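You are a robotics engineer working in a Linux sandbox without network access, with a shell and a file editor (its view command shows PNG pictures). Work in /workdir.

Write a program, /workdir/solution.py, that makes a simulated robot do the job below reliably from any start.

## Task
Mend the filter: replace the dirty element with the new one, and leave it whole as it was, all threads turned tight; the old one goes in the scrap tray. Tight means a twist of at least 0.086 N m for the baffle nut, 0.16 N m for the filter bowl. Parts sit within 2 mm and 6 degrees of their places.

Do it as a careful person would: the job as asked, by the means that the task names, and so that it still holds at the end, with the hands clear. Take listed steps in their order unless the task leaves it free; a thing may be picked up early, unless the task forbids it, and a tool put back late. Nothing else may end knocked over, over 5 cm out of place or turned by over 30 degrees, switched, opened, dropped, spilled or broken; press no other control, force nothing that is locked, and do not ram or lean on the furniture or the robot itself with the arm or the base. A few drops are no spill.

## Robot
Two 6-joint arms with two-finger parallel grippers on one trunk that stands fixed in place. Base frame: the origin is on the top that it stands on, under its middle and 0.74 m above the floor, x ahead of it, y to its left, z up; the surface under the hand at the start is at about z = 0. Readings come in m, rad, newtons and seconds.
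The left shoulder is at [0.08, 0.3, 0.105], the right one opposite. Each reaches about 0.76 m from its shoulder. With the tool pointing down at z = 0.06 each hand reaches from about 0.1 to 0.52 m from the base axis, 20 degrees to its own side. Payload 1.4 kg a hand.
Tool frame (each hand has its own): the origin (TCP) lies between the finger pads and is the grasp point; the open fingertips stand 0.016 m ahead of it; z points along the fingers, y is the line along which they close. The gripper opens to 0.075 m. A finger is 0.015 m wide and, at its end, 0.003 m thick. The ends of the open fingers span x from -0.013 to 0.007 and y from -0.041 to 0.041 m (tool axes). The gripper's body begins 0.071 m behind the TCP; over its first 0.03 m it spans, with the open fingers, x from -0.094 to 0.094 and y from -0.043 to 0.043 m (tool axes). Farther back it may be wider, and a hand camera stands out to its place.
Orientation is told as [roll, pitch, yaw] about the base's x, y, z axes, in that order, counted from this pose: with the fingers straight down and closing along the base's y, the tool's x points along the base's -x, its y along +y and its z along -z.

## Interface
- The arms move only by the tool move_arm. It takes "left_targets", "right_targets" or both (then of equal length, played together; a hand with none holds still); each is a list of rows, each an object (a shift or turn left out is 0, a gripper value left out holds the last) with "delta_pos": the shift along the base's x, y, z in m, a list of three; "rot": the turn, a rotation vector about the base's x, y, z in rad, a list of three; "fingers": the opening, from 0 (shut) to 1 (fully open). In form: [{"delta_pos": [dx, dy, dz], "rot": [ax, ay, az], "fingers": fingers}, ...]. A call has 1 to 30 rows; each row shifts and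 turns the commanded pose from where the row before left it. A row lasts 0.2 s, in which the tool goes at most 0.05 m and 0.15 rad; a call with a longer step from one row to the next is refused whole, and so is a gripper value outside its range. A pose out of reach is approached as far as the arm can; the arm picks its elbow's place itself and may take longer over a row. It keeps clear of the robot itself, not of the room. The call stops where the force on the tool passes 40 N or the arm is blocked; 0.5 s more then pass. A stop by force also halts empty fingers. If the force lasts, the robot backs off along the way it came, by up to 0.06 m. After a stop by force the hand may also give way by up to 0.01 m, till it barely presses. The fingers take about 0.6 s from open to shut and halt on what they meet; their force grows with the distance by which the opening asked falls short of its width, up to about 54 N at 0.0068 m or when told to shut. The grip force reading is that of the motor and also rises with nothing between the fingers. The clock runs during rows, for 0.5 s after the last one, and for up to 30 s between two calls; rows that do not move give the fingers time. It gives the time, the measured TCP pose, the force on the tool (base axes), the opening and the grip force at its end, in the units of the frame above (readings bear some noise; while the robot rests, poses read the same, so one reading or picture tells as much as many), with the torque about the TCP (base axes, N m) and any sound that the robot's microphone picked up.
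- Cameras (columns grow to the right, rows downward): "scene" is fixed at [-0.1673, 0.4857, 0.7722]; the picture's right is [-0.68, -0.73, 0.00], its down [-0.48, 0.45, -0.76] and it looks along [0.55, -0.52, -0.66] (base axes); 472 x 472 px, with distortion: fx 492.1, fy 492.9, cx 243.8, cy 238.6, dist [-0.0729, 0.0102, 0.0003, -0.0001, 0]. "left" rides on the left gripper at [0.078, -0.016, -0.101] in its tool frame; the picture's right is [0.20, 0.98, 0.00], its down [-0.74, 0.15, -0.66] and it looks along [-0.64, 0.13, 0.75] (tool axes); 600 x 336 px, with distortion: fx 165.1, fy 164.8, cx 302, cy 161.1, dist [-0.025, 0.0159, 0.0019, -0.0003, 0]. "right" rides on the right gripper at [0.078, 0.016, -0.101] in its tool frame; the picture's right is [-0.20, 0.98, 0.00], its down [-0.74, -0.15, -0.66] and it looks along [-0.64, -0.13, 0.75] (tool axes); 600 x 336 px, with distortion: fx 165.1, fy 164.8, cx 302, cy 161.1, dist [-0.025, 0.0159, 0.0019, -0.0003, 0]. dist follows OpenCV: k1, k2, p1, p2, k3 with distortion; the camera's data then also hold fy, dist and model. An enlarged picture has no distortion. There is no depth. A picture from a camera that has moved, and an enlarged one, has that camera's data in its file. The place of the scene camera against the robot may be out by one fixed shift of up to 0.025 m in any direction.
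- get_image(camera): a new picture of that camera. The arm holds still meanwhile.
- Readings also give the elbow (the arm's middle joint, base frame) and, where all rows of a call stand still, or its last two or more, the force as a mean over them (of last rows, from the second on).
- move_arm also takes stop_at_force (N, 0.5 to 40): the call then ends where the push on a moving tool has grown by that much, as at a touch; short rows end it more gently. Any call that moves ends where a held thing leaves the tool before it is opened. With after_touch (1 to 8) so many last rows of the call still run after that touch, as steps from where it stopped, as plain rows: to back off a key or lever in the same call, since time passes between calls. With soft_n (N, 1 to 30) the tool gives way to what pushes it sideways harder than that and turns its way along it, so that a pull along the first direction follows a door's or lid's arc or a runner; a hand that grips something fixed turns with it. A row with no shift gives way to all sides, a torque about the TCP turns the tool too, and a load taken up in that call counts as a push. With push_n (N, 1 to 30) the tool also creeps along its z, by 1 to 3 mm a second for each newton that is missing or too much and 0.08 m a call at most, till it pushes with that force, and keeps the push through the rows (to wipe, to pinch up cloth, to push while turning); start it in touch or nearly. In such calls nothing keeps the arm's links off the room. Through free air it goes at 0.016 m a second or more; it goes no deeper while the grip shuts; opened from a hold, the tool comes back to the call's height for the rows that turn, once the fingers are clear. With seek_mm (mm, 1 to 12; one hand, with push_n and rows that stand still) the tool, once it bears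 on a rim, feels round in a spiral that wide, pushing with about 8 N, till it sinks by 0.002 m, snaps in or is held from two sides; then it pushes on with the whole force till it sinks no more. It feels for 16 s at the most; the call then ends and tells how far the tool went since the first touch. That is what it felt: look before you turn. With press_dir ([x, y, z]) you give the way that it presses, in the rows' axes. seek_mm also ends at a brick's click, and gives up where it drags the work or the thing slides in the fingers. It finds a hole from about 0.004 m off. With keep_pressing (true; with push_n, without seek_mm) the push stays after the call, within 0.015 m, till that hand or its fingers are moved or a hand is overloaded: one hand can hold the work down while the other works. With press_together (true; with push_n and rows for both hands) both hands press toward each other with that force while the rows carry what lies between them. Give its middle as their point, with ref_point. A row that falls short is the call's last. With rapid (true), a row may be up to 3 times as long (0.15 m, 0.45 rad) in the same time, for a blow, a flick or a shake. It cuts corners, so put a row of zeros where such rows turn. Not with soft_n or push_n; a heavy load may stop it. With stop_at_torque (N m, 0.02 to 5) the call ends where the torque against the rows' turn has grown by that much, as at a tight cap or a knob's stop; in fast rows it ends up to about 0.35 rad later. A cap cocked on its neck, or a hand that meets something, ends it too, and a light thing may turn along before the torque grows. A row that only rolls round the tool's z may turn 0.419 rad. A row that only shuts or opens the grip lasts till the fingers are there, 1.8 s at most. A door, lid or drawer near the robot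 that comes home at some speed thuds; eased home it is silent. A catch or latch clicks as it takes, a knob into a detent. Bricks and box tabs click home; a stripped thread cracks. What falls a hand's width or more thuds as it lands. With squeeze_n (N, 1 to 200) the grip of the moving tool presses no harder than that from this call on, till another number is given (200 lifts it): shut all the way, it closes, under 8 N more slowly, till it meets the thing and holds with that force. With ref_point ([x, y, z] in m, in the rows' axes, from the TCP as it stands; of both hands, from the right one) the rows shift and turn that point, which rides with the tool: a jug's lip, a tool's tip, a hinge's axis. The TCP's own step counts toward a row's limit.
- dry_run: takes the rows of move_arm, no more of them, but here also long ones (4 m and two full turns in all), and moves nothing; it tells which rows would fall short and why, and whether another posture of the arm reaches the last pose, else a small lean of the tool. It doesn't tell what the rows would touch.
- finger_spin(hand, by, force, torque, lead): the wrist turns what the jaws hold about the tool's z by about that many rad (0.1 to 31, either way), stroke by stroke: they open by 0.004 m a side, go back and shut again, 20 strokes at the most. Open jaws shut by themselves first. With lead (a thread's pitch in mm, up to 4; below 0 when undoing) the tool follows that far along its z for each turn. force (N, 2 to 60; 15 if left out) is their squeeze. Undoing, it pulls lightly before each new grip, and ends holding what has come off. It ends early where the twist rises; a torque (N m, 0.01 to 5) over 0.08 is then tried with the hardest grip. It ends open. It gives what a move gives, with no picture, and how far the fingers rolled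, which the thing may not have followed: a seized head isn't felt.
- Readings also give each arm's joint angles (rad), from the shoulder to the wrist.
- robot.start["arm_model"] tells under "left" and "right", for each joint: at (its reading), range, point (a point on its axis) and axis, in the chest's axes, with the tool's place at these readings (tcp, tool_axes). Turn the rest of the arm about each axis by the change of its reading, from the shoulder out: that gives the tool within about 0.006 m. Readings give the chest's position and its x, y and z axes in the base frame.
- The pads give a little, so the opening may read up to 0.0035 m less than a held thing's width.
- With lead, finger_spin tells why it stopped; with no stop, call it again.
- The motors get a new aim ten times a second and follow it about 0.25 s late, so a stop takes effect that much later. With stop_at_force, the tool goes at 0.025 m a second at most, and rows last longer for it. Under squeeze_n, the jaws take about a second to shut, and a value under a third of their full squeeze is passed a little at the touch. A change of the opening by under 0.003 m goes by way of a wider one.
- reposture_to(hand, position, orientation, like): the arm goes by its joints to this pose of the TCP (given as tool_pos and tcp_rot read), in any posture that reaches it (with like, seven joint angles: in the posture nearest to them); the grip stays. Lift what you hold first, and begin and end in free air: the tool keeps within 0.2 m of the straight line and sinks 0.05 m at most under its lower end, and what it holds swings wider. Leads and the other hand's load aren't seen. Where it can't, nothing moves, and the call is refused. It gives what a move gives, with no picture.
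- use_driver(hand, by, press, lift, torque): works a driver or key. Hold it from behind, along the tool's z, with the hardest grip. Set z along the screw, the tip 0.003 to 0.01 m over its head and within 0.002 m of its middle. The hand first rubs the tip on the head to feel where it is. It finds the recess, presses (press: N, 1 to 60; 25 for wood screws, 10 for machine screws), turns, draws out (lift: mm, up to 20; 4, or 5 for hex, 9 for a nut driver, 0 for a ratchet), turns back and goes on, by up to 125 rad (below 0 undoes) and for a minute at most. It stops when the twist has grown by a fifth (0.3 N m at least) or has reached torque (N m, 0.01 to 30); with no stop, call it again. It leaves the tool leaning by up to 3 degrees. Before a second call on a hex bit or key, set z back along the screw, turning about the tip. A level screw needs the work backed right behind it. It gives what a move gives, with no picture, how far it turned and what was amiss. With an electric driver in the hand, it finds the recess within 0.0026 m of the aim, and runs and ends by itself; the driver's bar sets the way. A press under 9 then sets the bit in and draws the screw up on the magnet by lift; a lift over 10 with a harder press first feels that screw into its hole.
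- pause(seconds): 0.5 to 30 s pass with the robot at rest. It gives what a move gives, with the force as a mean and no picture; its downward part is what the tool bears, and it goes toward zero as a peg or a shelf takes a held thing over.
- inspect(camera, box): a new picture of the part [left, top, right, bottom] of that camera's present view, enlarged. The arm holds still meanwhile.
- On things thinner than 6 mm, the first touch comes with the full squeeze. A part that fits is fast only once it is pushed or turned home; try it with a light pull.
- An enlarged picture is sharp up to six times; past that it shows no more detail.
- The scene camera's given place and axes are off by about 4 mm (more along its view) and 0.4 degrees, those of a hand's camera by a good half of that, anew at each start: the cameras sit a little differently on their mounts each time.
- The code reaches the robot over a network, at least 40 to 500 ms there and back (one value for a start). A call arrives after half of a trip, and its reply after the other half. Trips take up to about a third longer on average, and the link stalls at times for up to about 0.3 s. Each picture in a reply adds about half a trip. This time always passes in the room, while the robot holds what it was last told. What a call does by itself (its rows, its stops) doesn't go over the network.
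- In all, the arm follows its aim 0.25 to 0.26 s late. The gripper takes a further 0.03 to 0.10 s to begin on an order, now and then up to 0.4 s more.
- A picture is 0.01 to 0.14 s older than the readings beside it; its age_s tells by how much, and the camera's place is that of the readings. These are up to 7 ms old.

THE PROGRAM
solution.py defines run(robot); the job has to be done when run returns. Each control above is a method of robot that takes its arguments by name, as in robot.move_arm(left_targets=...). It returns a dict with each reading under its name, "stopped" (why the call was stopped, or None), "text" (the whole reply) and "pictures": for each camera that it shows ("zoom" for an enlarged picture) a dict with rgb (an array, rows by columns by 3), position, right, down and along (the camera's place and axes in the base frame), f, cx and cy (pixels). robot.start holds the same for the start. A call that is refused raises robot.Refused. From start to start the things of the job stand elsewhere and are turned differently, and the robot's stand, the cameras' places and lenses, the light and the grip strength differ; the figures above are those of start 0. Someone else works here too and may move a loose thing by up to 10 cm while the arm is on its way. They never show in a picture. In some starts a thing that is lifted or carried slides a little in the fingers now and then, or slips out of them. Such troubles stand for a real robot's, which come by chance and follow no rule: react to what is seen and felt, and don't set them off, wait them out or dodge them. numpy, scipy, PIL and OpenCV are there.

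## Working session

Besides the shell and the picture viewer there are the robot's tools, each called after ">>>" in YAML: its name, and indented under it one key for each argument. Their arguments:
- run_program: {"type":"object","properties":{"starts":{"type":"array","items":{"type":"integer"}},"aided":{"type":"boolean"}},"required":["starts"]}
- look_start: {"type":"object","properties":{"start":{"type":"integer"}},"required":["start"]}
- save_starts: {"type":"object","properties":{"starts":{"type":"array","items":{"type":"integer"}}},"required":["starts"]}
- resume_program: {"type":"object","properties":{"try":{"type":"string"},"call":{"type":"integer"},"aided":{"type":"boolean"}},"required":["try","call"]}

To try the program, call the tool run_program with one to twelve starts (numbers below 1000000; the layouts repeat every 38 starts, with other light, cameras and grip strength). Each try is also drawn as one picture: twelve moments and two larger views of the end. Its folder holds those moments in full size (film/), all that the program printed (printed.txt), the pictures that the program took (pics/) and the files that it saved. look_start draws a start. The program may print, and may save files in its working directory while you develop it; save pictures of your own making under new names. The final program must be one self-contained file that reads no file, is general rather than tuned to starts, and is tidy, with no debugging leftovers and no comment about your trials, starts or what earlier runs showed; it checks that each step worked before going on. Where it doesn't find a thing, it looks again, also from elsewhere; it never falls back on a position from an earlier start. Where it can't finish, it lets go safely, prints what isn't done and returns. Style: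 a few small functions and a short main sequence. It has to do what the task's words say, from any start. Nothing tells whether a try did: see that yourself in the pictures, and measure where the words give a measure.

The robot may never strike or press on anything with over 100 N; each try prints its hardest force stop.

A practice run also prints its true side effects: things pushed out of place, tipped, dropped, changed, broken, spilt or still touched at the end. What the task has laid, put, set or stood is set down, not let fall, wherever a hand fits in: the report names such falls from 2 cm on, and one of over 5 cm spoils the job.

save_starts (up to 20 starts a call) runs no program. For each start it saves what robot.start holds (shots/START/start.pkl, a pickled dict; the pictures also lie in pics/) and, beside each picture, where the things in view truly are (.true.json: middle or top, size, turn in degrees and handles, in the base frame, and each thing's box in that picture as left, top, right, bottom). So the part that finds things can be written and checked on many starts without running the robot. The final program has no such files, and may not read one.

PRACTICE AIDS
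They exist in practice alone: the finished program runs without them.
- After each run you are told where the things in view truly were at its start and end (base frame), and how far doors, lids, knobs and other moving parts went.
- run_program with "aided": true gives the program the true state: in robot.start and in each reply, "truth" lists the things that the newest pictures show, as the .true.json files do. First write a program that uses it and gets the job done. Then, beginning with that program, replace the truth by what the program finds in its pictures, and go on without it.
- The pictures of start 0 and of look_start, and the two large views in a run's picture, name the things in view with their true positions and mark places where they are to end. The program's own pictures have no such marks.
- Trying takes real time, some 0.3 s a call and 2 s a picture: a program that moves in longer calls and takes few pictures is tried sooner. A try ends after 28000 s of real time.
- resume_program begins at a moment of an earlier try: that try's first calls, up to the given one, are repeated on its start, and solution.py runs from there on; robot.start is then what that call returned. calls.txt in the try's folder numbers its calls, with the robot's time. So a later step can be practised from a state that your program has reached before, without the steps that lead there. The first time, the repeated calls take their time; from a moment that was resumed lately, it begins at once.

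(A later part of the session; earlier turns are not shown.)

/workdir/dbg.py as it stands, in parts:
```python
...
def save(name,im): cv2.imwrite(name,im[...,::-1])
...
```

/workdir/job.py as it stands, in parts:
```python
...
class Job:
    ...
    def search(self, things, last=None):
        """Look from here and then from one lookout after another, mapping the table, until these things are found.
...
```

>>> run_program:
  starts: [202,205,208,211,214,217,220,223,226,229,232,235]
  aided: false

```text
start 202: the program ran to its end; ended at 901 s after 923 calls; force stops 0; side effects: none; picture: runs/049_start202/film.png
truly, at the start (base frame, m): new element middle [0.138, -0.249, 0.014], turned 176.0 degrees; baffle nut middle [0.268, -0.375, 0.091], turned -90.0 degrees; filter bowl middle [0.268, -0.375, 0.086], turned -90.0 degrees; bowl guard middle [0.268, -0.375, 0.074], turned -90.0 degrees; dirty element middle [0.268, -0.375, 0.068], turned -90.0 degrees; signal tower leaflet middle [0.537, 0.185, 0.133], turned -90.0 degrees; air filter leaflet middle [0.458, -0.431, 0.133], turned -93.0 degrees; buzzer middle [0.318, 0.06, 0.014], turned 90.0 degrees; scrap tray middle [0.119, -0.486, 0.015], turned -39.0 degrees; red lens middle [0.198, 0.08, 0.029], turned 90.0 degrees; green lens middle [0.228, -0.005, 0.029], turned 90.0 degrees
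truly, at the end (base frame, m): new element middle [0.269, -0.375, 0.068], turned 168.0 degrees; baffle nut middle [0.268, -0.375, 0.091], turned -61.0 degrees; filter bowl middle [0.268, -0.375, 0.086], turned 60.0 degrees; bowl guard middle [0.268, -0.375, 0.074], turned -90.0 degrees; dirty element middle [0.118, -0.487, 0.018], turned -176.0 degrees; air filter leaflet middle [0.458, -0.431, 0.133], turned -93.0 degrees; red lens middle [0.198, 0.08, 0.029], turned 90.0 degrees; scrap tray middle [0.119, -0.486, 0.015], turned -39.0 degrees; buzzer middle [0.318, 0.06, 0.014], turned 90.0 degrees; signal tower leaflet middle [0.537, 0.185, 0.133], turned -90.0 degrees; green lens middle [0.228, -0.005, 0.029], turned 90.0 degrees
Setback with the new element: the arm falls short
Setback with the new element: the hand has no room or does not reach
Setback with the new element: the hand has no room or does not reach
The filter is mended.

start 205: the program ran to its end; ended at 671 s after 391 calls; force stops 0; side effects: none; picture: runs/049_start205/film.png
truly, at the start (base frame, m): new element middle [0.274, -0.237, 0.014], turned 94.0 degrees; baffle nut middle [0.268, -0.325, 0.091], turned -90.0 degrees; filter bowl middle [0.268, -0.325, 0.086], turned -90.0 degrees; bowl guard middle [0.268, -0.325, 0.074], turned -90.0 degrees; dirty element middle [0.268, -0.325, 0.068], turned -90.0 degrees; scrap tray top [0.237, -0.492, 0.004], turned -40.0 degrees; signal tower leaflet middle [0.537, 0.235, 0.133], turned -90.0 degrees; air filter leaflet middle [0.467, -0.213, 0.133], turned -95.0 degrees; buzzer middle [0.318, 0.11, 0.014], turned 90.0 degrees; scrap tray middle [0.237, -0.492, 0.015], turned 140.0 degrees; red lens middle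 [0.198, 0.13, 0.029], turned 90.0 degrees; green lens middle [0.228, 0.045, 0.029], turned 90.0 degrees
truly, at the end (base frame, m): new element middle [0.268, -0.325, 0.068], turned 96.0 degrees; baffle nut middle [0.268, -0.325, 0.091], turned -103.0 degrees; filter bowl middle [0.268, -0.325, 0.086], turned 58.0 degrees; bowl guard middle [0.268, -0.325, 0.074], turned -90.0 degrees; dirty element middle [0.237, -0.493, 0.018], turned 154.0 degrees; scrap tray top [0.237, -0.492, 0.004], turned -40.0 degrees; red lens middle [0.198, 0.13, 0.029], turned 90.0 degrees; air filter leaflet middle [0.467, -0.213, 0.133], turned -95.0 degrees; scrap tray middle [0.237, -0.492, 0.015], turned 140.0 degrees; buzzer middle [0.318, 0.11, 0.014], turned 90.0 degrees; signal tower leaflet middle [0.537, 0.235, 0.133], turned -90.0 degrees; green lens middle [0.228, 0.045, 0.029], turned 90.0 degrees
The filter is mended.

start 208: the program ran to its end; ended at 604 s after 398 calls; force stops 0; side effects: none; picture: runs/049_start208/film.png
truly, at the start (base frame, m): new element middle [0.176, 0.067, 0.014], turned -140.0 degrees; baffle nut middle [0.268, 0.075, 0.091], turned -90.0 degrees; filter bowl middle [0.268, 0.075, 0.086], turned -90.0 degrees; bowl guard middle [0.268, 0.075, 0.074], turned -90.0 degrees; scrap tray top [0.176, -0.055, 0.004], turned 68.0 degrees; green lens middle [0.228, 0.445, 0.029], turned 90.0 degrees; buzzer middle [0.318, 0.51, 0.014], turned 90.0 degrees; air filter leaflet middle [0.448, -0.002, 0.133], turned -85.0 degrees; red lens middle [0.198, 0.53, 0.029], turned 90.0 degrees; scrap tray middle [0.176, -0.055, 0.015], turned -112.0 degrees; signal tower leaflet middle [0.537, 0.635, 0.133], turned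 -90.0 degrees
truly, at the end (base frame, m): new element middle [0.268, 0.075, 0.068], turned -48.0 degrees; baffle nut middle [0.268, 0.075, 0.091], turned -70.0 degrees; filter bowl middle [0.268, 0.075, 0.086], turned -97.0 degrees; bowl guard middle [0.268, 0.075, 0.074], turned -90.0 degrees; dirty element middle [0.192, -0.061, 0.018], turned -96.0 degrees; scrap tray top [0.183, -0.053, 0.004], turned 71.0 degrees; green lens middle [0.228, 0.445, 0.029], turned 90.0 degrees; buzzer middle [0.318, 0.51, 0.014], turned 90.0 degrees; red lens middle [0.198, 0.53, 0.029], turned 90.0 degrees; scrap tray middle [0.183, -0.053, 0.015], turned -109.0 degrees; air filter leaflet middle [0.448, -0.002, 0.133], turned -85.0 degrees; signal tower leaflet middle [0.537, 0.635, 0.133], turned -90.0 degrees
The filter is mended.

start 211: the program ran to its end; ended at 696 s after 365 calls; force stops 0; side effects: none; picture: runs/049_start211/film.png
truly, at the start (base frame, m): new element middle [0.308, -0.168, 0.014], turned -39.0 degrees; baffle nut middle [0.268, -0.275, 0.091], turned -90.0 degrees; filter bowl middle [0.268, -0.275, 0.086], turned -90.0 degrees; bowl guard middle [0.268, -0.275, 0.074], turned -90.0 degrees; dirty element middle [0.268, -0.275, 0.068], turned -90.0 degrees; scrap tray top [0.351, -0.457, 0.004], turned 85.0 degrees; signal tower leaflet middle [0.537, 0.285, 0.133], turned -90.0 degrees; buzzer middle [0.318, 0.16, 0.014], turned 90.0 degrees; scrap tray middle [0.351, -0.457, 0.015], turned -95.0 degrees; air filter leaflet middle [0.471, -0.167, 0.133], turned -94.0 degrees; red lens middle [0.198, 0.18, 0.029], turned 90.0 degrees; green lens middle [0.228, 0.095, 0.029], turned 90.0 degrees
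truly, at the end (base frame, m): new element middle [0.268, -0.275, 0.068], turned -140.0 degrees; baffle nut middle [0.268, -0.275, 0.091], turned -67.0 degrees; filter bowl middle [0.268, -0.275, 0.086], turned 56.0 degrees; bowl guard middle [0.268, -0.275, 0.074], turned -91.0 degrees; dirty element middle [0.353, -0.459, 0.018], turned -100.0 degrees; scrap tray top [0.351, -0.457, 0.004], turned 85.0 degrees; red lens middle [0.198, 0.18, 0.029], turned 90.0 degrees; buzzer middle [0.318, 0.16, 0.014], turned 90.0 degrees; scrap tray middle [0.351, -0.457, 0.015], turned -95.0 degrees; green lens middle [0.228, 0.095, 0.029], turned 90.0 degrees; air filter leaflet middle [0.471, -0.167, 0.133], turned -94.0 degrees; signal tower leaflet middle [0.537, 0.285, 0.133], turned -90.0 degrees
The filter is mended.

start 214: the program ran to its end; ended at 581 s after 382 calls; force stops 0; side effects: none; picture: runs/049_start214/film.png
truly, at the start (base frame, m): new element middle [0.177, 0.071, 0.014], turned 115.0 degrees; baffle nut middle [0.268, 0.075, 0.091], turned -90.0 degrees; filter bowl middle [0.268, 0.075, 0.086], turned -90.0 degrees; bowl guard middle [0.268, 0.075, 0.074], turned -90.0 degrees; scrap tray top [0.279, -0.088, 0.004], turned 127.0 degrees; air filter leaflet middle [0.481, 0.147, 0.133], turned -97.0 degrees; green lens middle [0.228, 0.445, 0.029], turned 90.0 degrees; buzzer middle [0.318, 0.51, 0.014], turned 90.0 degrees; scrap tray middle [0.279, -0.088, 0.015], turned -53.0 degrees; signal tower leaflet middle [0.537, 0.635, 0.133], turned -90.0 degrees
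truly, at the end (base frame, m): new element middle [0.269, 0.075, 0.068], turned 113.0 degrees; baffle nut middle [0.268, 0.075, 0.091], turned -65.0 degrees; filter bowl middle [0.268, 0.075, 0.086], turned 111.0 degrees; bowl guard middle [0.268, 0.075, 0.074], turned -89.0 degrees; dirty element middle [0.28, -0.089, 0.018], turned -9.0 degrees; scrap tray top [0.279, -0.088, 0.004], turned 127.0 degrees; green lens middle [0.228, 0.445, 0.029], turned 90.0 degrees; buzzer middle [0.318, 0.51, 0.014], turned 90.0 degrees; scrap tray middle [0.279, -0.088, 0.015], turned -53.0 degrees; air filter leaflet middle [0.481, 0.147, 0.133], turned -97.0 degrees; red lens middle [0.198, 0.53, 0.029], turned 90.0 degrees; signal tower leaflet middle [0.537, 0.635, 0.133], turned -90.0 degrees
The filter is mended.

start 217: the program ran to its end; ended at 570 s after 376 calls; force stops 0; side effects: none; picture: runs/049_start217/film.png
truly, at the start (base frame, m): new element middle [0.234, 0.037, 0.014], turned 14.0 degrees; baffle nut middle [0.368, 0.075, 0.091], turned -90.0 degrees; filter bowl middle [0.368, 0.075, 0.086], turned -90.0 degrees; bowl guard middle [0.368, 0.075, 0.074], turned -90.0 degrees; dirty element middle [0.368, 0.075, 0.068], turned -90.0 degrees; green lens middle [0.328, 0.445, 0.029], turned 90.0 degrees; buzzer middle [0.418, 0.51, 0.014], turned 90.0 degrees; red lens middle [0.298, 0.53, 0.029], turned 90.0 degrees; scrap tray middle [0.267, -0.071, 0.015], turned -125.0 degrees; air filter leaflet middle [0.569, 0.012, 0.133], turned -106.0 degrees; signal tower leaflet middle [0.637, 0.635, 0.133], turned -90.0 degrees
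truly, at the end (base frame, m): new element middle [0.368, 0.075, 0.068], turned 35.0 degrees; baffle nut middle [0.368, 0.075, 0.091], turned -65.0 degrees; filter bowl middle [0.368, 0.075, 0.086], turned 60.0 degrees; bowl guard middle [0.368, 0.075, 0.074], turned -90.0 degrees; dirty element middle [0.267, -0.072, 0.018], turned -98.0 degrees; scrap tray top [0.267, -0.071, 0.004], turned 55.0 degrees; green lens middle [0.328, 0.445, 0.029], turned 90.0 degrees; red lens middle [0.298, 0.53, 0.029], turned 90.0 degrees; scrap tray middle [0.267, -0.071, 0.015], turned -125.0 degrees; air filter leaflet middle [0.569, 0.012, 0.133], turned -106.0 degrees
The filter is mended.

start 220: the program ran to its end; ended at 676 s after 370 calls; force stops 0; side effects: none; picture: runs/049_start220/film.png
truly, at the start (base frame, m): new element middle [0.32, 0.054, 0.014], turned -66.0 degrees; baffle nut middle [0.318, -0.075, 0.091], turned -90.0 degrees; filter bowl middle [0.318, -0.075, 0.086], turned -90.0 degrees; bowl guard middle [0.318, -0.075, 0.074], turned -90.0 degrees; scrap tray top [0.195, -0.073, 0.004], turned 13.0 degrees; buzzer middle [0.368, 0.36, 0.014], turned 90.0 degrees; green lens middle [0.278, 0.295, 0.029], turned 90.0 degrees; air filter leaflet middle [0.526, -0.174, 0.133], turned -87.0 degrees; red lens middle [0.248, 0.38, 0.029], turned 90.0 degrees; signal tower leaflet middle [0.587, 0.485, 0.133], turned -90.0 degrees; scrap tray middle [0.195, -0.073, 0.015], turned -167.0 degrees
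truly, at the end (base frame, m): new element middle [0.318, -0.075, 0.068], turned -79.0 degrees; baffle nut middle [0.318, -0.075, 0.091], turned -72.0 degrees; filter bowl middle [0.318, -0.075, 0.086], turned 58.0 degrees; bowl guard middle [0.318, -0.075, 0.074], turned -90.0 degrees; dirty element middle [0.195, -0.073, 0.018], turned -20.0 degrees; scrap tray top [0.195, -0.073, 0.004], turned 13.0 degrees; green lens middle [0.278, 0.295, 0.029], turned 90.0 degrees; red lens middle [0.248, 0.38, 0.029], turned 90.0 degrees; buzzer middle [0.368, 0.36, 0.014], turned 90.0 degrees; scrap tray middle [0.195, -0.073, 0.015], turned -167.0 degrees; air filter leaflet middle [0.526, -0.174, 0.133], turned -87.0 degrees; signal tower leaflet middle [0.587, 0.485, 0.133], turned -90.0 degrees
The filter is mended.

start 223: the program ran to its end; ended at 586 s after 366 calls; force stops 0; side effects: none; picture: runs/049_start223/film.png
truly, at the start (base frame, m): new element middle [0.296, -0.251, 0.014], turned -172.0 degrees; baffle nut middle [0.318, -0.375, 0.091], turned -90.0 degrees; filter bowl middle [0.318, -0.375, 0.086], turned -90.0 degrees; bowl guard middle [0.318, -0.375, 0.074], turned -90.0 degrees; dirty element middle [0.318, -0.375, 0.068], turned -90.0 degrees; scrap tray top [0.204, -0.51, 0.004], turned 111.0 degrees; scrap tray middle [0.204, -0.51, 0.015], turned -69.0 degrees; signal tower leaflet middle [0.587, 0.185, 0.133], turned -90.0 degrees; buzzer middle [0.368, 0.06, 0.014], turned 90.0 degrees; red lens middle [0.248, 0.08, 0.029], turned 90.0 degrees; green lens middle [0.278, -0.005, 0.029], turned 90.0 degrees; air filter leaflet middle [0.527, -0.481, 0.133], turned -106.0 degrees
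truly, at the end (base frame, m): new element middle [0.318, -0.375, 0.068], turned 158.0 degrees; baffle nut middle [0.318, -0.375, 0.091], turned -70.0 degrees; filter bowl middle [0.318, -0.375, 0.086], turned 55.0 degrees; bowl guard middle [0.318, -0.375, 0.074], turned -89.0 degrees; dirty element middle [0.2, -0.516, 0.018], turned -71.0 degrees; scrap tray top [0.204, -0.51, 0.004], turned 111.0 degrees; red lens middle [0.248, 0.08, 0.029], turned 90.0 degrees; scrap tray middle [0.204, -0.51, 0.015], turned -69.0 degrees; buzzer middle [0.368, 0.06, 0.014], turned 90.0 degrees; air filter leaflet middle [0.527, -0.481, 0.133], turned -106.0 degrees; green lens middle [0.278, -0.005, 0.029], turned 90.0 degrees; signal tower leaflet middle [0.587, 0.185, 0.133], turned -90.0 degrees
The filter is mended.

start 226: the program ran to its end; ended at 635 s after 364 calls; force stops 0; side effects: none; picture: runs/049_start226/film.png
truly, at the start (base frame, m): new element middle [0.31, -0.176, 0.014], turned 154.0 degrees; baffle nut middle [0.268, -0.275, 0.091], turned -90.0 degrees; filter bowl middle [0.268, -0.275, 0.086], turned -90.0 degrees; bowl guard middle [0.268, -0.275, 0.074], turned -90.0 degrees; dirty element middle [0.268, -0.275, 0.068], turned -90.0 degrees; scrap tray top [0.192, -0.44, 0.004], turned 127.0 degrees; air filter leaflet middle [0.492, -0.221, 0.133], turned -95.0 degrees; signal tower leaflet middle [0.537, 0.285, 0.133], turned -90.0 degrees; buzzer middle [0.318, 0.16, 0.014], turned 90.0 degrees; red lens middle [0.198, 0.18, 0.029], turned 90.0 degrees; scrap tray middle [0.192, -0.44, 0.015], turned -53.0 degrees
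truly, at the end (base frame, m): new element middle [0.268, -0.275, 0.068], turned 56.0 degrees; baffle nut middle [0.268, -0.275, 0.091], turned -65.0 degrees; filter bowl middle [0.268, -0.275, 0.086], turned 58.0 degrees; bowl guard middle [0.268, -0.275, 0.074], turned -90.0 degrees; dirty element middle [0.189, -0.436, 0.018], turned -67.0 degrees; scrap tray top [0.192, -0.44, 0.004], turned 127.0 degrees; red lens middle [0.198, 0.18, 0.029], turned 90.0 degrees; buzzer middle [0.318, 0.16, 0.014], turned 90.0 degrees; scrap tray middle [0.192, -0.44, 0.015], turned -53.0 degrees; green lens middle [0.228, 0.095, 0.029], turned 90.0 degrees; air filter leaflet middle [0.492, -0.221, 0.133], turned -95.0 degrees; signal tower leaflet middle [0.537, 0.285, 0.133], turned -90.0 degrees
The filter is mended.

start 229: the program ran to its end; ended at 613 s after 374 calls; force stops 0; side effects: none; picture: runs/049_start229/film.png
truly, at the start (base frame, m): new element middle [0.33, 0.156, 0.014], turned -176.0 degrees; baffle nut middle [0.368, 0.075, 0.091], turned -90.0 degrees; filter bowl middle [0.368, 0.075, 0.086], turned -90.0 degrees; bowl guard middle [0.368, 0.075, 0.074], turned -90.0 degrees; dirty element middle [0.368, 0.075, 0.068], turned -90.0 degrees; scrap tray top [0.245, -0.067, 0.004], turned 93.0 degrees; green lens middle [0.328, 0.445, 0.029], turned 90.0 degrees; buzzer middle [0.418, 0.51, 0.014], turned 90.0 degrees; red lens middle [0.298, 0.53, 0.029], turned 90.0 degrees; air filter leaflet middle [0.574, 0.07, 0.133], turned -82.0 degrees; scrap tray middle [0.245, -0.067, 0.015], turned -87.0 degrees; signal tower leaflet middle [0.637, 0.635, 0.133], turned -90.0 degrees
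truly, at the end (base frame, m): new element middle [0.368, 0.075, 0.068], turned 72.0 degrees; baffle nut middle [0.368, 0.075, 0.091], turned -57.0 degrees; filter bowl middle [0.368, 0.075, 0.086], turned 59.0 degrees; bowl guard middle [0.368, 0.075, 0.074], turned -91.0 degrees; dirty element middle [0.247, -0.065, 0.018], turned -56.0 degrees; scrap tray top [0.245, -0.067, 0.004], turned 93.0 degrees; green lens middle [0.328, 0.445, 0.029], turned 90.0 degrees; red lens middle [0.298, 0.53, 0.029], turned 90.0 degrees; scrap tray middle [0.245, -0.067, 0.015], turned -87.0 degrees; buzzer middle [0.418, 0.51, 0.014], turned 90.0 degrees; air filter leaflet middle [0.574, 0.07, 0.133], turned -82.0 degrees
The filter is mended.

start 232: the program ran to its end; ended at 608 s after 375 calls; force stops 0; side effects: none; picture: runs/049_start232/film.png
truly, at the start (base frame, m): baffle nut middle [0.368, -0.125, 0.091], turned -90.0 degrees; filter bowl middle [0.368, -0.125, 0.086], turned -90.0 degrees; bowl guard middle [0.368, -0.125, 0.074], turned -90.0 degrees; dirty element middle [0.368, -0.125, 0.068], turned -90.0 degrees; scrap tray top [0.24, -0.116, 0.004], turned -154.0 degrees; buzzer middle [0.418, 0.31, 0.014], turned 90.0 degrees; green lens middle [0.328, 0.245, 0.029], turned 90.0 degrees; red lens middle [0.298, 0.33, 0.029], turned 90.0 degrees; air filter leaflet middle [0.601, -0.178, 0.133], turned -97.0 degrees; scrap tray middle [0.24, -0.116, 0.015], turned 26.0 degrees; signal tower leaflet middle [0.637, 0.435, 0.133], turned -90.0 degrees
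truly, at the end (base frame, m): new element middle [0.368, -0.125, 0.068], turned -71.0 degrees; baffle nut middle [0.368, -0.125, 0.091], turned -71.0 degrees; filter bowl middle [0.368, -0.125, 0.086], turned 53.0 degrees; bowl guard middle [0.368, -0.125, 0.074], turned -91.0 degrees; dirty element middle [0.238, -0.117, 0.018], turned -150.0 degrees; scrap tray top [0.24, -0.116, 0.004], turned -154.0 degrees; red lens middle [0.298, 0.33, 0.029], turned 90.0 degrees; green lens middle [0.328, 0.245, 0.029], turned 90.0 degrees; buzzer middle [0.418, 0.31, 0.014], turned 90.0 degrees; scrap tray middle [0.24, -0.116, 0.015], turned 26.0 degrees; air filter leaflet middle [0.601, -0.178, 0.133], turned -97.0 degrees; signal tower leaflet middle [0.637, 0.435, 0.133], turned -90.0 degrees
The filter is mended.

start 235: the program ran to its end; ended at 584 s after 387 calls; force stops 0; side effects: none; picture: runs/049_start235/film.png
truly, at the start (base frame, m): new element middle [0.226, 0.036, 0.014], turned 44.0 degrees; baffle nut middle [0.368, 0.075, 0.091], turned -90.0 degrees; filter bowl middle [0.368, 0.075, 0.086], turned -90.0 degrees; bowl guard middle [0.368, 0.075, 0.074], turned -90.0 degrees; dirty element middle [0.368, 0.075, 0.068], turned -90.0 degrees; scrap tray top [0.315, -0.114, 0.004], turned 90.0 degrees; green lens middle [0.328, 0.445, 0.029], turned 90.0 degrees; scrap tray middle [0.315, -0.114, 0.015], turned -90.0 degrees; buzzer middle [0.418, 0.51, 0.014], turned 90.0 degrees; air filter leaflet middle [0.532, 0.081, 0.133], turned -93.0 degrees; red lens middle [0.298, 0.53, 0.029], turned 90.0 degrees; signal tower leaflet middle [0.637, 0.635, 0.133], turned -90.0 degrees
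truly, at the end (base frame, m): new element middle [0.368, 0.075, 0.068], turned 67.0 degrees; baffle nut middle [0.368, 0.075, 0.091], turned -57.0 degrees; filter bowl middle [0.368, 0.075, 0.086], turned 28.0 degrees; bowl guard middle [0.368, 0.075, 0.074], turned -88.0 degrees; dirty element middle [0.315, -0.116, 0.018], turned -51.0 degrees; scrap tray top [0.315, -0.114, 0.004], turned 90.0 degrees; green lens middle [0.328, 0.445, 0.029], turned 90.0 degrees; scrap tray middle [0.315, -0.114, 0.015], turned -90.0 degrees; red lens middle [0.298, 0.53, 0.029], turned 90.0 degrees; buzzer middle [0.418, 0.51, 0.014], turned 90.0 degrees; air filter leaflet middle [0.532, 0.081, 0.133], turned -93.0 degrees
The filter is mended.
```

```bash
cd /workdir && cat turned.py && ls runs/049_start208 && ls runs | wc -l && ls runs/0{2,3,4}*/log.txt 2>/dev/null | wc -l && sed -n 60,160p wrap.py
```

```text
import glob,re,sys
for f in sorted(glob.glob('runs/03[79]_start*/log.txt')):
    t=open(f).read();out=[]
    for a,b in(('STEP 6','STEP 7'),('STEP 7','STEP 8')):
        s=t[t.index(a):t.index(b)];s=s[s.rindex('see_load'):]
        tot=0;roll=None;seq=[]
        for l in s.split('\n'):
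            m=re.search(r'\] (grip|stroke|tighten) .*roll (\S+).*gap (\S+).*Mz (\S+)',l)
            if not m: continue
            r,g=float(m[2]),float(m[3])
            if m[1]=='grip': roll=r
            elif 'foot-axis' in l:
                tot+=(1.9 if roll is None else roll)-r;roll=r;seq.append(m[4])
        out.append(f"{tot/6.283:.2f} {' '.join(seq[-4:])}")
    print(f.split('/')[1],' | '.join(out))
calls.txt
film
film.png
pics
printed.txt
solution.py
208
131
def state(j):
    a=j.arm;r=a.reply;T=a.pose;s=f"tcp {mm(T[:3,3])} roll {j.roll:.2f} lean {np.degrees(np.arccos(-T[2,2])):.0f} gap {a.reading('finger_gap')} F {a.reading('wrist_force')} Mz {a.reading('moment')[2]}"
    if j.load: s+=f" foot-axis {mm(j.foot-j.axis)}"
    return s
def traced(cls,name,full=True):
    f=getattr(cls,name)
    @functools.wraps(f)
    def g(self,*a,**k):
        args=[x.name for x in a if isinstance(x,J.Thing)]
        try: r=f(self,*a,**k)
        except J.Setback as e:
            if not hasattr(e,'seen'): e.seen=1;log('SETBACK in',name,e,state(self))
            raise
        things=[x for x in a if isinstance(x,J.Thing)] or ([self.load] if self.load else [])
        extra=''
        if name in('measure','see_load','height_on_filter') and things:
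            t=things[0];T=self.arm.pose@self.held if name=='see_load' else self.place[t]@t.resting(self.lean[t]) if t in self.place else None
            extra=f"est {None if T is None else mm(J.carry(T,t.height/2*J.Z))} lean {self.lean.get(t,0):.1f} true {tr(t)}"+(f' z {r}' if name[0]=='h' else '')
            if name=='see_load': extra+=f" held {mm(self.held[:3,3])} {np.degrees(self.held[:2,2]).round(1).tolist()}"
        log(name,*args,'' if r is None or not isinstance(r,(bool,np.bool_)) else bool(r),state(self) if full else '',extra)
        return r
    setattr(cls,name,g)
for n in 'travel grip comes_off tighten enters press_home stroke pick_up take_off set_down free_hand let_go'.split():
    if hasattr(J.Job,n): traced(J.Job,n)
for n in 'measure see_load height_on_filter search'.split(): traced(J.Job,n,False)
_FO=J.Arm.follow
def follow(self,path,*a,**k):
    j=S['job'];g=S.get('axis')
    if g is not None and self is j.arm and len(path):
        q=np.vstack([np.linspace(a_,b_,3) for a_,b_ in zip([self.q,*path],path)])
        P=J.carry(self.true_pose(q),J.hand_points(self.reading('finger_gap')))
        b=lambda p:np.arctan2(*(p-self.base)[1::-1])
        P=(P-j.axis)@J.turn((b(g)-b(j.axis))*J.Z).T+g
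        for n,(c,yaw,*_) in S['truth'].items():
            if 'leaflet' not in n: continue
            L=(P-np.array(c)*[1,1,0])@J.turn(np.radians(yaw+90)*J.Z)
            d=np.array([(-(L[...,0]+0.0965)*0.266+L[...,2]*0.132)/0.297,abs(L[...,1])-0.21,L[...,2]-0.266,L[...,0]-0.0965])
            d=np.linalg.norm(np.maximum(d,0),axis=0)+np.minimum(d.max(0),0)
            if d.min()<0.012: log('  NEAR',n,mm(d.min()),'point',int(d.min(0).argmin()),sys._getframe(2).f_code.co_name,'y',mm(L.reshape(-1,3)[d.argmin()]))
    return _FO(self,path,*a,**k)
J.Arm.follow=follow
_LG=J.Job.let_go
def letgo(self):
    log('  touch',self.load.name,mm(self.foot[2]),'Fz',self.arm.reading('wrist_force')[2]);return _LG(self)
J.Job.let_go=letgo
_CR=J.Job.crossing
def crossing(self,ends,hang):
    r=_CR(self,ends,hang);S['pull']=abs(r-ends)[:,1].max()/abs(self.arm.posture(0,0)-ends)[:,1].max()
    if S['pull']>0.01: log('  pull',round(S['pull'],2))
    return r
J.Job.crossing=crossing
def draw_map(j,name):
    r=j.room;im=np.zeros(r.bare.shape+(3,),np.uint8);im[r.bare]=(90,60,30);im[r.margin<0]=(60,60,160);im[~r.bare&(r.margin>=0)]=(120,120,120)
    im=cv2.resize(im,None,fx=2,fy=2,interpolation=cv2.INTER_NEAREST)
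    px=lambda p:tuple(int(v) for v in ((np.asarray(p)-r.CORNER)[1::-1]/r.CELL*2+1))
    for p,rad,h in j.posts()+j.body(): cv2.circle(im,px(p),max(1,int(rad/r.CELL*2)),(0,255,255),1)
    for n,(c,yaw,*_) in S['truth'].items():
        cv2.circle(im,px(c),2,(0,255,0),-1)
        if 'leaflet' in n:
            R=J.turn(np.radians(yaw)*J.Z);cv2.polylines(im,[np.array([px(c+R@[x,y,0]) for x,y in((.21,.0965),(-.21,.0965),(-.21,-.0965),(.21,-.0965))])],True,(0,255,0))
    cv2.imwrite(name,im[::-1,::-1])
def checkpoint(j,name):
    rs=[a.robot for a in j.arms]
    for a in j.arms: a.robot=None
    pickle.dump((j,S['n'],S['truth']),open(f'ck_{name}.pkl','wb'))
    for a,r in zip(j.arms,rs): a.robot=r
J.Thing.__reduce__=lambda s:(thing_named,(s.name,))
def thing_named(n): return next(t for t in (J.GUARD,J.BOWL,J.NUT,J.OLD,J.NEW,J.TRAY) if t.name==n)
def go(robot,first=0,last=99,ck=None,hook=None):
    robot=Count(robot)
    if ck:
        j,S['n'],S['truth']=pickle.load(open(ck,'rb'))
        for a in j.arms: a.robot=robot
    else: j=J.Job(robot)
    S['job']=j;S['t']=robot.start['t']
    try:
        for i,(name,act) in list(enumerate(J.steps(j)))[first:last]:
            S['t0']=S['t'];log('=== STEP',i,name);checkpoint(j,i)
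            if i>0: S['axis']=S.get('axis0')
            if hook: hook(j,i)
            act();draw_map(j,'map.png')
            if i==0: log('side',j.arm.side,'axis',mm(j.axis),'true',tr(J.GUARD))
        checkpoint(j,'end')
        if last>9: j.withdraw()
        print('DONE t',round(S['t']),'calls',S['n'])
    except Exception as e:
        log(traceback.format_exc());print('FAILED',repr(e)[:200],'t',round(S['t']),'call',S['n'])
    pickle.dump(S['views'],open('views.pkl','wb'))


def dropper(plan):
    """plan: {step: n}: open the fingers in the n-th loaded travel of that step, part of the way along."""
    T=J.Job.travel;state=dict(step=None,n=0)
    def travel(self,goal,gap=None):
        if self.load and state['step'] in plan and not self.lean.get(self.load):
            frac,wait=plan.pop(state['step'])
            sw=self.arm.swing
            def swing(stops,**k):
                n=max(1,int(round(frac*len(stops))));sw(stops[:n])
                a=self.arm;rs=np.random.RandomState(S['n']);d=rs.randn(3)*[1,1,0];d=d/np.linalg.norm(d)*wait
                a.send([dict(delta_pos=d.tolist(),fingers=1.0),dict(delta_pos=d.tolist()),dict(delta_pos=(-d).tolist()),dict(delta_pos=(-d).tolist(),fingers=0.)]+[{}]*4)
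```

View /workdir/runs/049_start208/film.png

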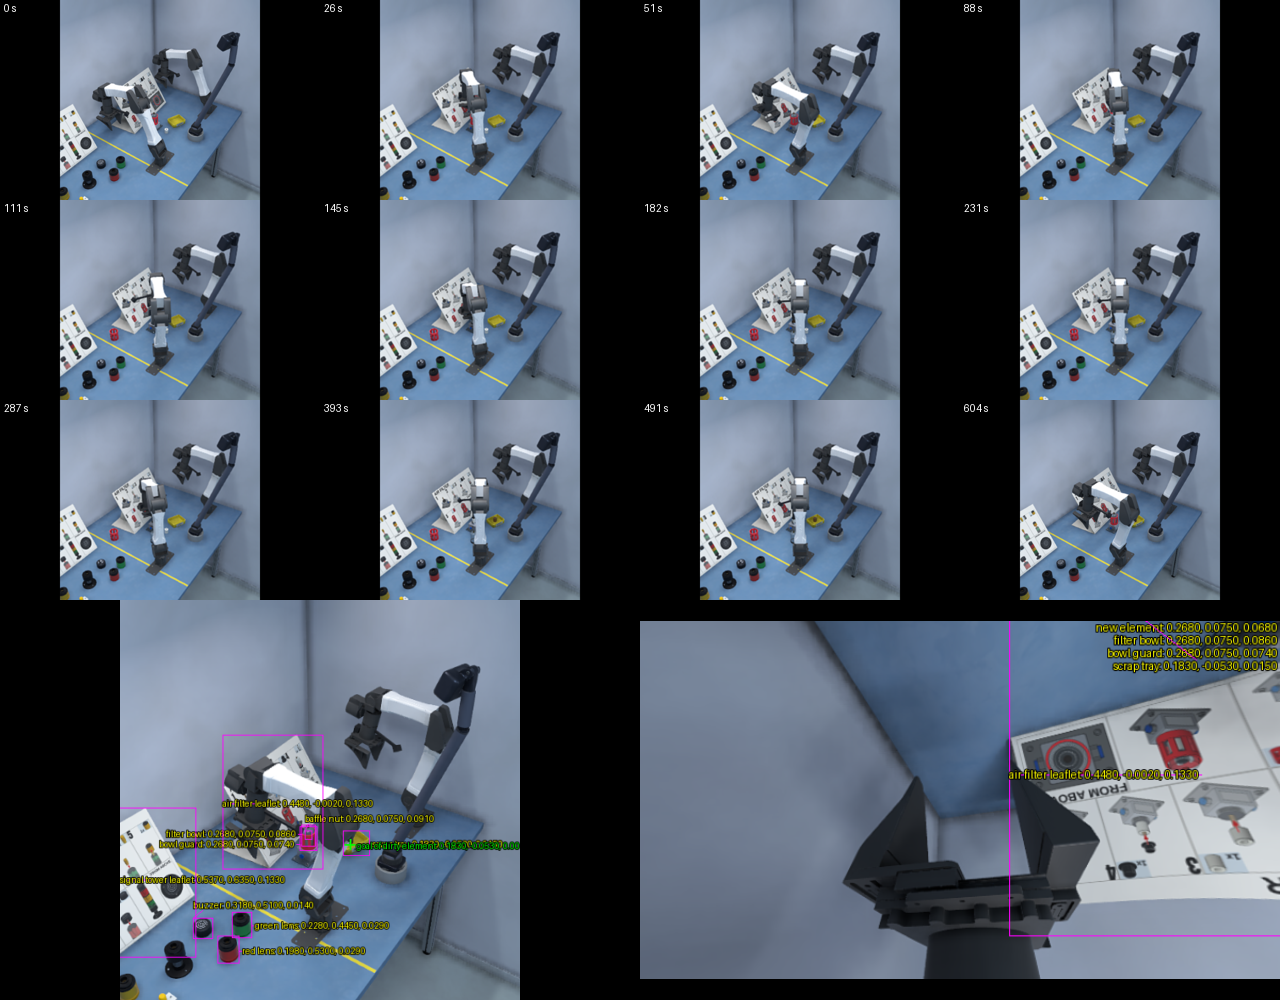

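View /workdir/runs/049_start202/film.png

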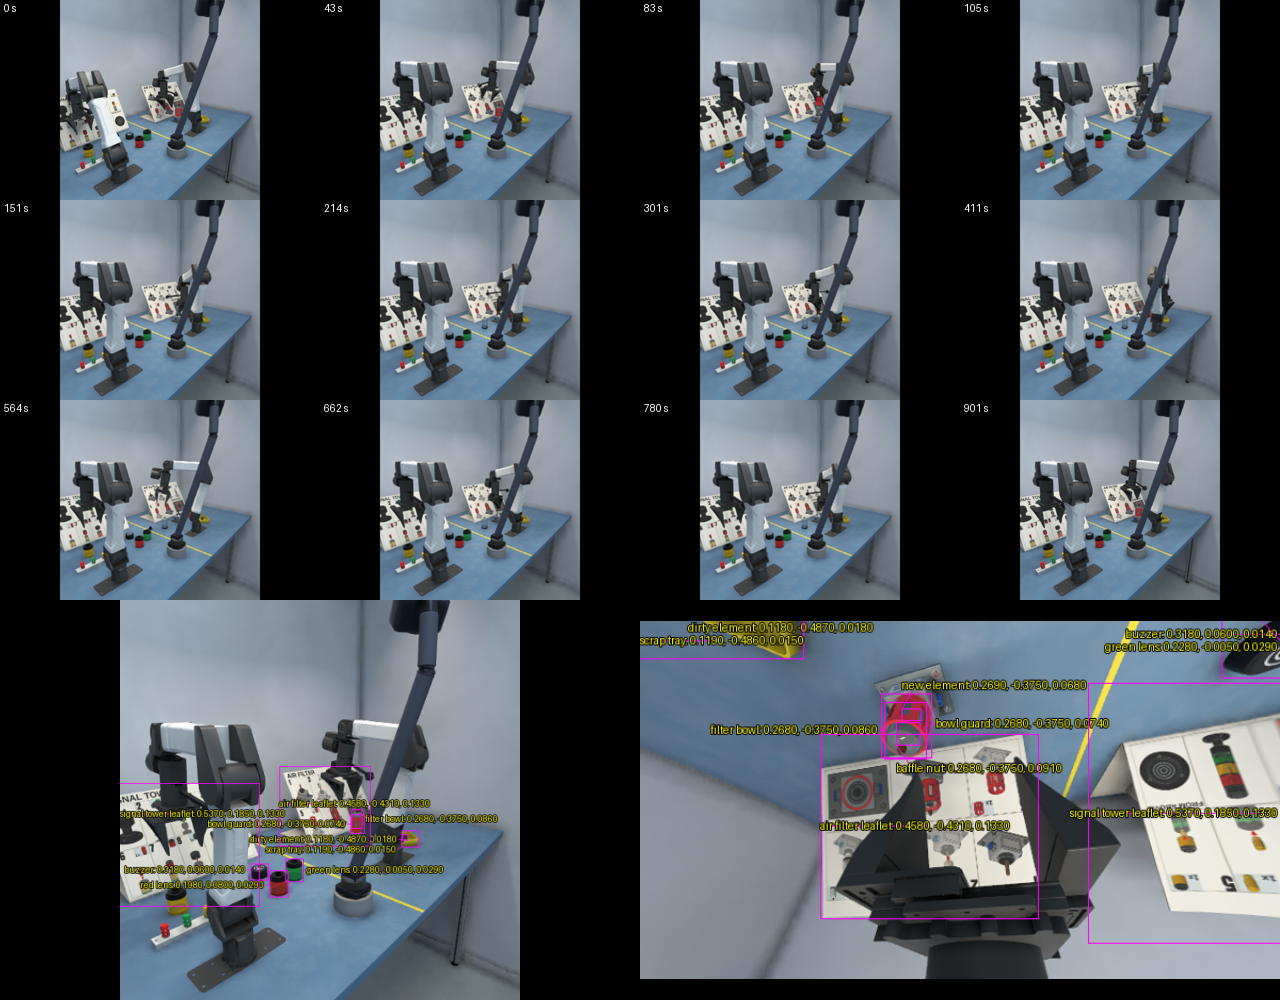

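```bash
cd /workdir && cat > turned2.py <<'E'
import glob,re
for f in sorted(glob.glob('runs/03[789]_start*/log.txt')):
    t=open(f).read();out=[]
    try:
        for (a,b),name in zip((('STEP 6','STEP 7'),('STEP 7','STEP 8')),('baffle nut','filter bowl')):
            s=t[t.index(a):t.index(b)];s=s[s.rindex('see_load'):]
            y0=re.search(r'true \(\[.*?\], (\S+),',s)[1]
            y1=re.findall(r'height_on_filter.*true \(\[.*?\], (\S+),',s)[-1]
            tot=0;roll=None;seq=[]
            for l in s.split('\n'):
                m=re.search(r'\] (grip|stroke|tighten) .*roll (\S+).*gap (\S+).*Mz (\S+)',l)
                if not m: continue
                r=float(m[2])
                if m[1]=='grip': roll=r
                elif 'foot-axis' in l:
                    tot+=(1.9 if roll is None else roll)-r;roll=r;seq.append(m[4])
            out.append(f"yaw {y0:>7} -> {y1:>7} (d {(float(y0)-float(y1))%360:4.0f}) turns {tot/6.283:.2f} Mz {' '.join(seq[-3:]):18}")
        print(f"{f.split('/')[1]:14}",' | '.join(out))
    except Exception as e: print(f,'-',repr(e)[:40])
E
python3 turned2.py; for r in runs/*_start{12,50,88,126,164}; do [ -d $r ] && echo "== $r" && head -5 $r/printed.txt | cut -c1-150; done
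```

```text
037_start111   yaw   -71.0 ->   -56.0 (d  345) turns 5.97 Mz 0.08 -0.11 0.26    | yaw    59.0 ->    56.0 (d    3) turns 2.02 Mz 0.07 -0.24 0.65   
037_start114   yaw   -77.0 ->   -64.0 (d  347) turns 6.09 Mz 0.24 -0.06 0.27    | yaw    -9.0 ->   -12.0 (d    3) turns 2.03 Mz 0.08 -0.23 0.64   
037_start115   yaw  -151.0 ->  -136.0 (d  345) turns 6.04 Mz 0.04 -0.11 0.25    | yaw    55.0 ->    54.0 (d    1) turns 2.01 Mz 0.08 -0.2 0.56    
037_start116   yaw   -77.0 ->   -61.0 (d  344) turns 6.00 Mz 0.05 -0.15 0.33    | yaw    58.0 ->    56.0 (d    2) turns 2.04 Mz 0.16 -0.21 0.68   
037_start117   yaw   -76.0 ->   -62.0 (d  346) turns 5.99 Mz 0.06 -0.12 0.3     | yaw    56.0 ->    55.0 (d    1) turns 2.02 Mz 0.09 -0.16 0.67   
037_start118   yaw   -79.0 ->   -62.0 (d  343) turns 5.98 Mz 0.03 -0.12 0.29    | yaw    54.0 ->    54.0 (d    0) turns 2.02 Mz 0.12 -0.23 0.5    
037_start119   yaw   -82.0 ->   -70.0 (d  348) turns 5.98 Mz 0.05 -0.13 0.28    | yaw    56.0 ->    54.0 (d    2) turns 2.04 Mz 0.08 -0.19 0.77   
037_start120   yaw   -77.0 ->   150.0 (d  133) turns 6.48 Mz 0.06 -0.07 0.3     | yaw    59.0 ->    57.0 (d    2) turns 2.04 Mz 0.09 -0.22 0.54   
037_start121   yaw   -74.0 ->   -61.0 (d  347) turns 6.01 Mz 0.05 -0.16 0.31    | yaw    60.0 ->    58.0 (d    2) turns 2.03 Mz 0.12 -0.23 0.71   
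037_start122   yaw   -79.0 ->   -66.0 (d  347) turns 6.08 Mz 0.24 -0.1 0.29     | yaw    58.0 ->    57.0 (d    1) turns 2.07 Mz 0.1 -0.18 0.5     
037_start133   yaw   -77.0 ->   -66.0 (d  349) turns 6.06 Mz 0.23 -0.06 0.3     | yaw    55.0 ->    53.0 (d    2) turns 2.08 Mz 0.08 -0.22 0.58   
037_start98    yaw   -76.0 ->   -60.0 (d  344) turns 6.00 Mz 0.07 -0.17 0.31    | yaw   -19.0 ->   -22.0 (d    3) turns 2.05 Mz 0.11 -0.21 0.65   
runs/038_start114/log.txt - ValueError('substring not found')
runs/038_start117/log.txt - ValueError('substring not found')
runs/038_start118/log.txt - ValueError('substring not found')
runs/038_start120/log.txt - ValueError('substring not found')
runs/038_start121/log.txt - ValueError('substring not found')
runs/038_start122/log.txt - ValueError('substring not found')
039_start123   yaw   -78.0 ->   -63.0 (d  345) turns 5.98 Mz 0.07 -0.14 0.28    | yaw    58.0 ->    57.0 (d    1) turns 2.04 Mz 0.11 -0.18 0.75   
039_start124   yaw   -83.0 ->   -66.0 (d  343) turns 6.00 Mz 0.06 -0.17 0.26    | yaw    65.0 ->    64.0 (d    1) turns 2.04 Mz 0.13 -0.24 0.66   
039_start125   yaw   -80.0 ->   -68.0 (d  348) turns 6.01 Mz 0.07 -0.12 0.42    | yaw    58.0 ->    57.0 (d    1) turns 2.01 Mz 0.07 -0.2 0.51    
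039_start126   yaw   -76.0 ->   -62.0 (d  346) turns 6.01 Mz 0.06 -0.06 0.29    | yaw    57.0 ->    56.0 (d    1) turns 2.04 Mz 0.09 -0.22 0.46   
039_start127   yaw   -74.0 ->   -62.0 (d  348) turns 6.01 Mz 0.08 -0.16 0.35    | yaw    62.0 ->    61.0 (d    1) turns 2.04 Mz 0.08 -0.19 0.75   
039_start128   yaw   -74.0 ->   -59.0 (d  345) turns 5.98 Mz 0.07 -0.08 0.26    | yaw    57.0 ->    55.0 (d    2) turns 2.02 Mz 0.05 -0.27 0.44   
039_start129   yaw   -78.0 ->   -62.0 (d  344) turns 6.00 Mz 0.04 -0.15 0.27    | yaw    59.0 ->    58.0 (d    1) turns 2.04 Mz 0.09 -0.28 0.63   
039_start130   yaw   -78.0 ->   -62.0 (d  344) turns 6.02 Mz 0.13 -0.14 0.28    | yaw    59.0 ->    58.0 (d    1) turns 2.03 Mz 0.08 -0.13 0.62   
039_start131   yaw   -77.0 ->   -62.0 (d  345) turns 6.00 Mz 0.1 -0.2 0.33      | yaw    58.0 ->    57.0 (d    1) turns 2.02 Mz 0.12 -0.19 0.75   
039_start132   yaw  -147.0 ->  -133.0 (d  346) turns 5.98 Mz 0.05 -0.16 0.27    | yaw    98.0 ->    96.0 (d    2) turns 2.07 Mz 0.08 -0.24 0.69   
039_start158   yaw   -77.0 ->   -62.0 (d  345) turns 6.00 Mz 0.09 -0.1 0.26     | yaw    60.0 ->    59.0 (d    1) turns 2.04 Mz 0.07 -0.22 0.69   
039_start159   yaw   -43.0 ->   -30.0 (d  347) turns 6.02 Mz 0.07 -0.08 0.42    | yaw    56.0 ->    54.0 (d    2) turns 2.07 Mz 0.07 -0.22 0.57   
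== runs/019_start12
DONE t 46 calls 29
== runs/020_start12
Setback with the filter bowl: the filter bowl does not stand where it was put
Setback with the filter bowl: the filter bowl is not to be seen
Setback with the filter bowl: the filter bowl is not to be seen
Setback with the filter bowl: the filter bowl is not to be seen
Setback with the filter bowl: the filter bowl is not to be seen
== runs/021_start12
Setback with the new element: a place is out of reach
Setback with the new element: a place is out of reach
Setback with the new element: a place is out of reach
Setback with the new element: a place is out of reach
Setback with the new element: a place is out of reach
== runs/023_start12
/workdir/runs/023_start12
Setback with the new element: the hand has no room or does not reach
Setback with the new element: the hand has no room or does not reach
Setback with the new element: the hand has no room or does not reach
Setback with the new element: the hand has no room or does not reach
== runs/025_start12
right [ 0.14  -0.25   0.001] [ 0.06  -0.3    0.064]
[[ 0.18  0.23  0.29  0.34  0.35  0.34  0.34  0.34  0.35  0.34  0.29  0.23  0.14]
 [-0.15  0.11  0.2   0.26  0.3   0.28  0.27  0.28  0.3   0.26  0.2   0.06 -0.2 ]
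 [-0.42 -0.24 -0.02  0.11  0.15  0.23 -0.02  0.21  0.15  0.11 -0.07 -0.29 -0.47]
 [ 0.26  0.3   0.34  0.37  0.38  0.39  0.4   0.39  0.38  0.37  0.34  0.31  0.26]
== runs/027_start12
DONE t 348 calls 286
== runs/029_start50
DONE t 608 calls 401
== runs/039_start126
DONE t 566 calls 412
```

```bash
cd /workdir && python3 - <<'E'
from PIL import Image, ImageDraw
import glob
def sheet(run, lo, hi, out, cap=16):
    fs=[f for f in sorted(glob.glob(f'runs/{run}/pics/*.png')) if lo<=int(f.split('/')[-1].split('_')[0])<=hi][:cap]
    S=Image.new('RGB',(420*4,240*((len(fs)+3)//4)))
    for k,f in enumerate(fs):
        im=Image.open(f).convert('RGB'); im.thumbnail((420,240)); ImageDraw.Draw(im).text((4,4),f.split('/')[-1],fill=(255,0,0)); S.paste(im,(420*(k%4),240*(k//4)))
    S.save(out)
sheet('049_start208',205,300,'/tmp/s208.png',12)
E
awk '{print $4}' runs/049_start202/calls.txt | uniq -c | awk '{printf "%s:%s ",$2,$1}' | cut -c1-6000 | tr ' ' '\n' | awk -F: '{n+=$2; if($1=="dry_run" && $2>2) print "dry_run x"$2" ending at call "n}'; grep -v "^ *fit\|pull" runs/039_start126/log.txt | sed -n '/STEP 5/,/STEP 6/p' | cut -c1-220
```

```text
dry_run x136 ending at call 355
dry_run x166 ending at call 538
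dry_run x168 ending at call 722
dry_run x52 ending at call 785
[219 313] === STEP 5 put on the new element
[272 324] travel  tcp [138.7, -249.6, 65.3] roll 0.46 lean 11 gap 0.0491 F [0.3, 0.1, 2.8] Mz -0.02 
[273 324]   fit measure 0.78 d [-1.7, 0.4, -1.1] [0.4, 0.0, -0.0]
[273 324] measure new element True  est [138.5, -249.5, 14.0] lean 0.0 true ([0.138, -0.249, 0.014], 176.0, 0, 273)
[276 329] grip new element  tcp [135.3, -250.7, 22.3] roll 0.45 lean 12 gap 0.0235 F [2.6, 0.8, 1.4] Mz 0.0 foot-axis [-132.9, 125.6, -0.7] 
[276 329] pick_up new element  tcp [135.3, -250.7, 22.3] roll 0.45 lean 12 gap 0.0235 F [2.6, 0.8, 1.4] Mz 0.0 foot-axis [-132.9, 125.6, -0.7] 
[278 333] travel  tcp [267.3, -374.9, 123.5] roll 0.01 lean 12 gap 0.0235 F [0.0, 0.5, 1.0] Mz 0.02 foot-axis [-0.9, 0.7, 100.5] 
[279 333]   fit see_load 0.70 d [1.3, -0.3, 0.7] [-0.0, -0.1, -0.0]
[279 333] see_load   est [270.4, -375.8, 115.2] lean 0.0 true ([0.27, -0.374, 0.115], 151.0, 0, 279) held [-7.7, 0.1, 21.2] [11.5, 0.0]
[280 333]   fit calibrate 0.60 d [-2.2, 0.3, 0.7] [0.3, 0.3, -0.2]
[284 338] enters new element True tcp [267.8, -376.1, 103.8] roll -0.00 lean 11 gap 0.0235 F [-0.3, 0.6, 1.9] Mz 0.03 foot-axis [1.0, -1.0, 81.5] 
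[285 340] press_home new element  tcp [267.7, -375.8, 75.9] roll -0.00 lean 11 gap 0.0235 F [1.9, -1.1, 5.8] Mz 0.07 foot-axis [0.9, -0.7, 53.7] 
[285 340]   touch new element 53.7 Fz 5.8
[288 342] let_go  tcp [271.1, -377.0, 117.1] roll -0.01 lean 11 gap 0.0494 F [-2.2, 1.9, -4.0] Mz 0.06 
[289 342]   fit calibrate 0.78 d [0.1, -0.4, 0.9] [0.2, 0.4, -0.2]
[290 342]   fit height_on_filter 0.88 d [0.4, -0.1, 0.9] [0.1, -0.3, -0.0]
[290 342] height_on_filter new element   est None lean 0.0 true ([0.269, -0.375, 0.068], 150.0, 0, 290) z 0.054948392861816416
[290 342] === STEP 6 screw the baffle nut tight
```

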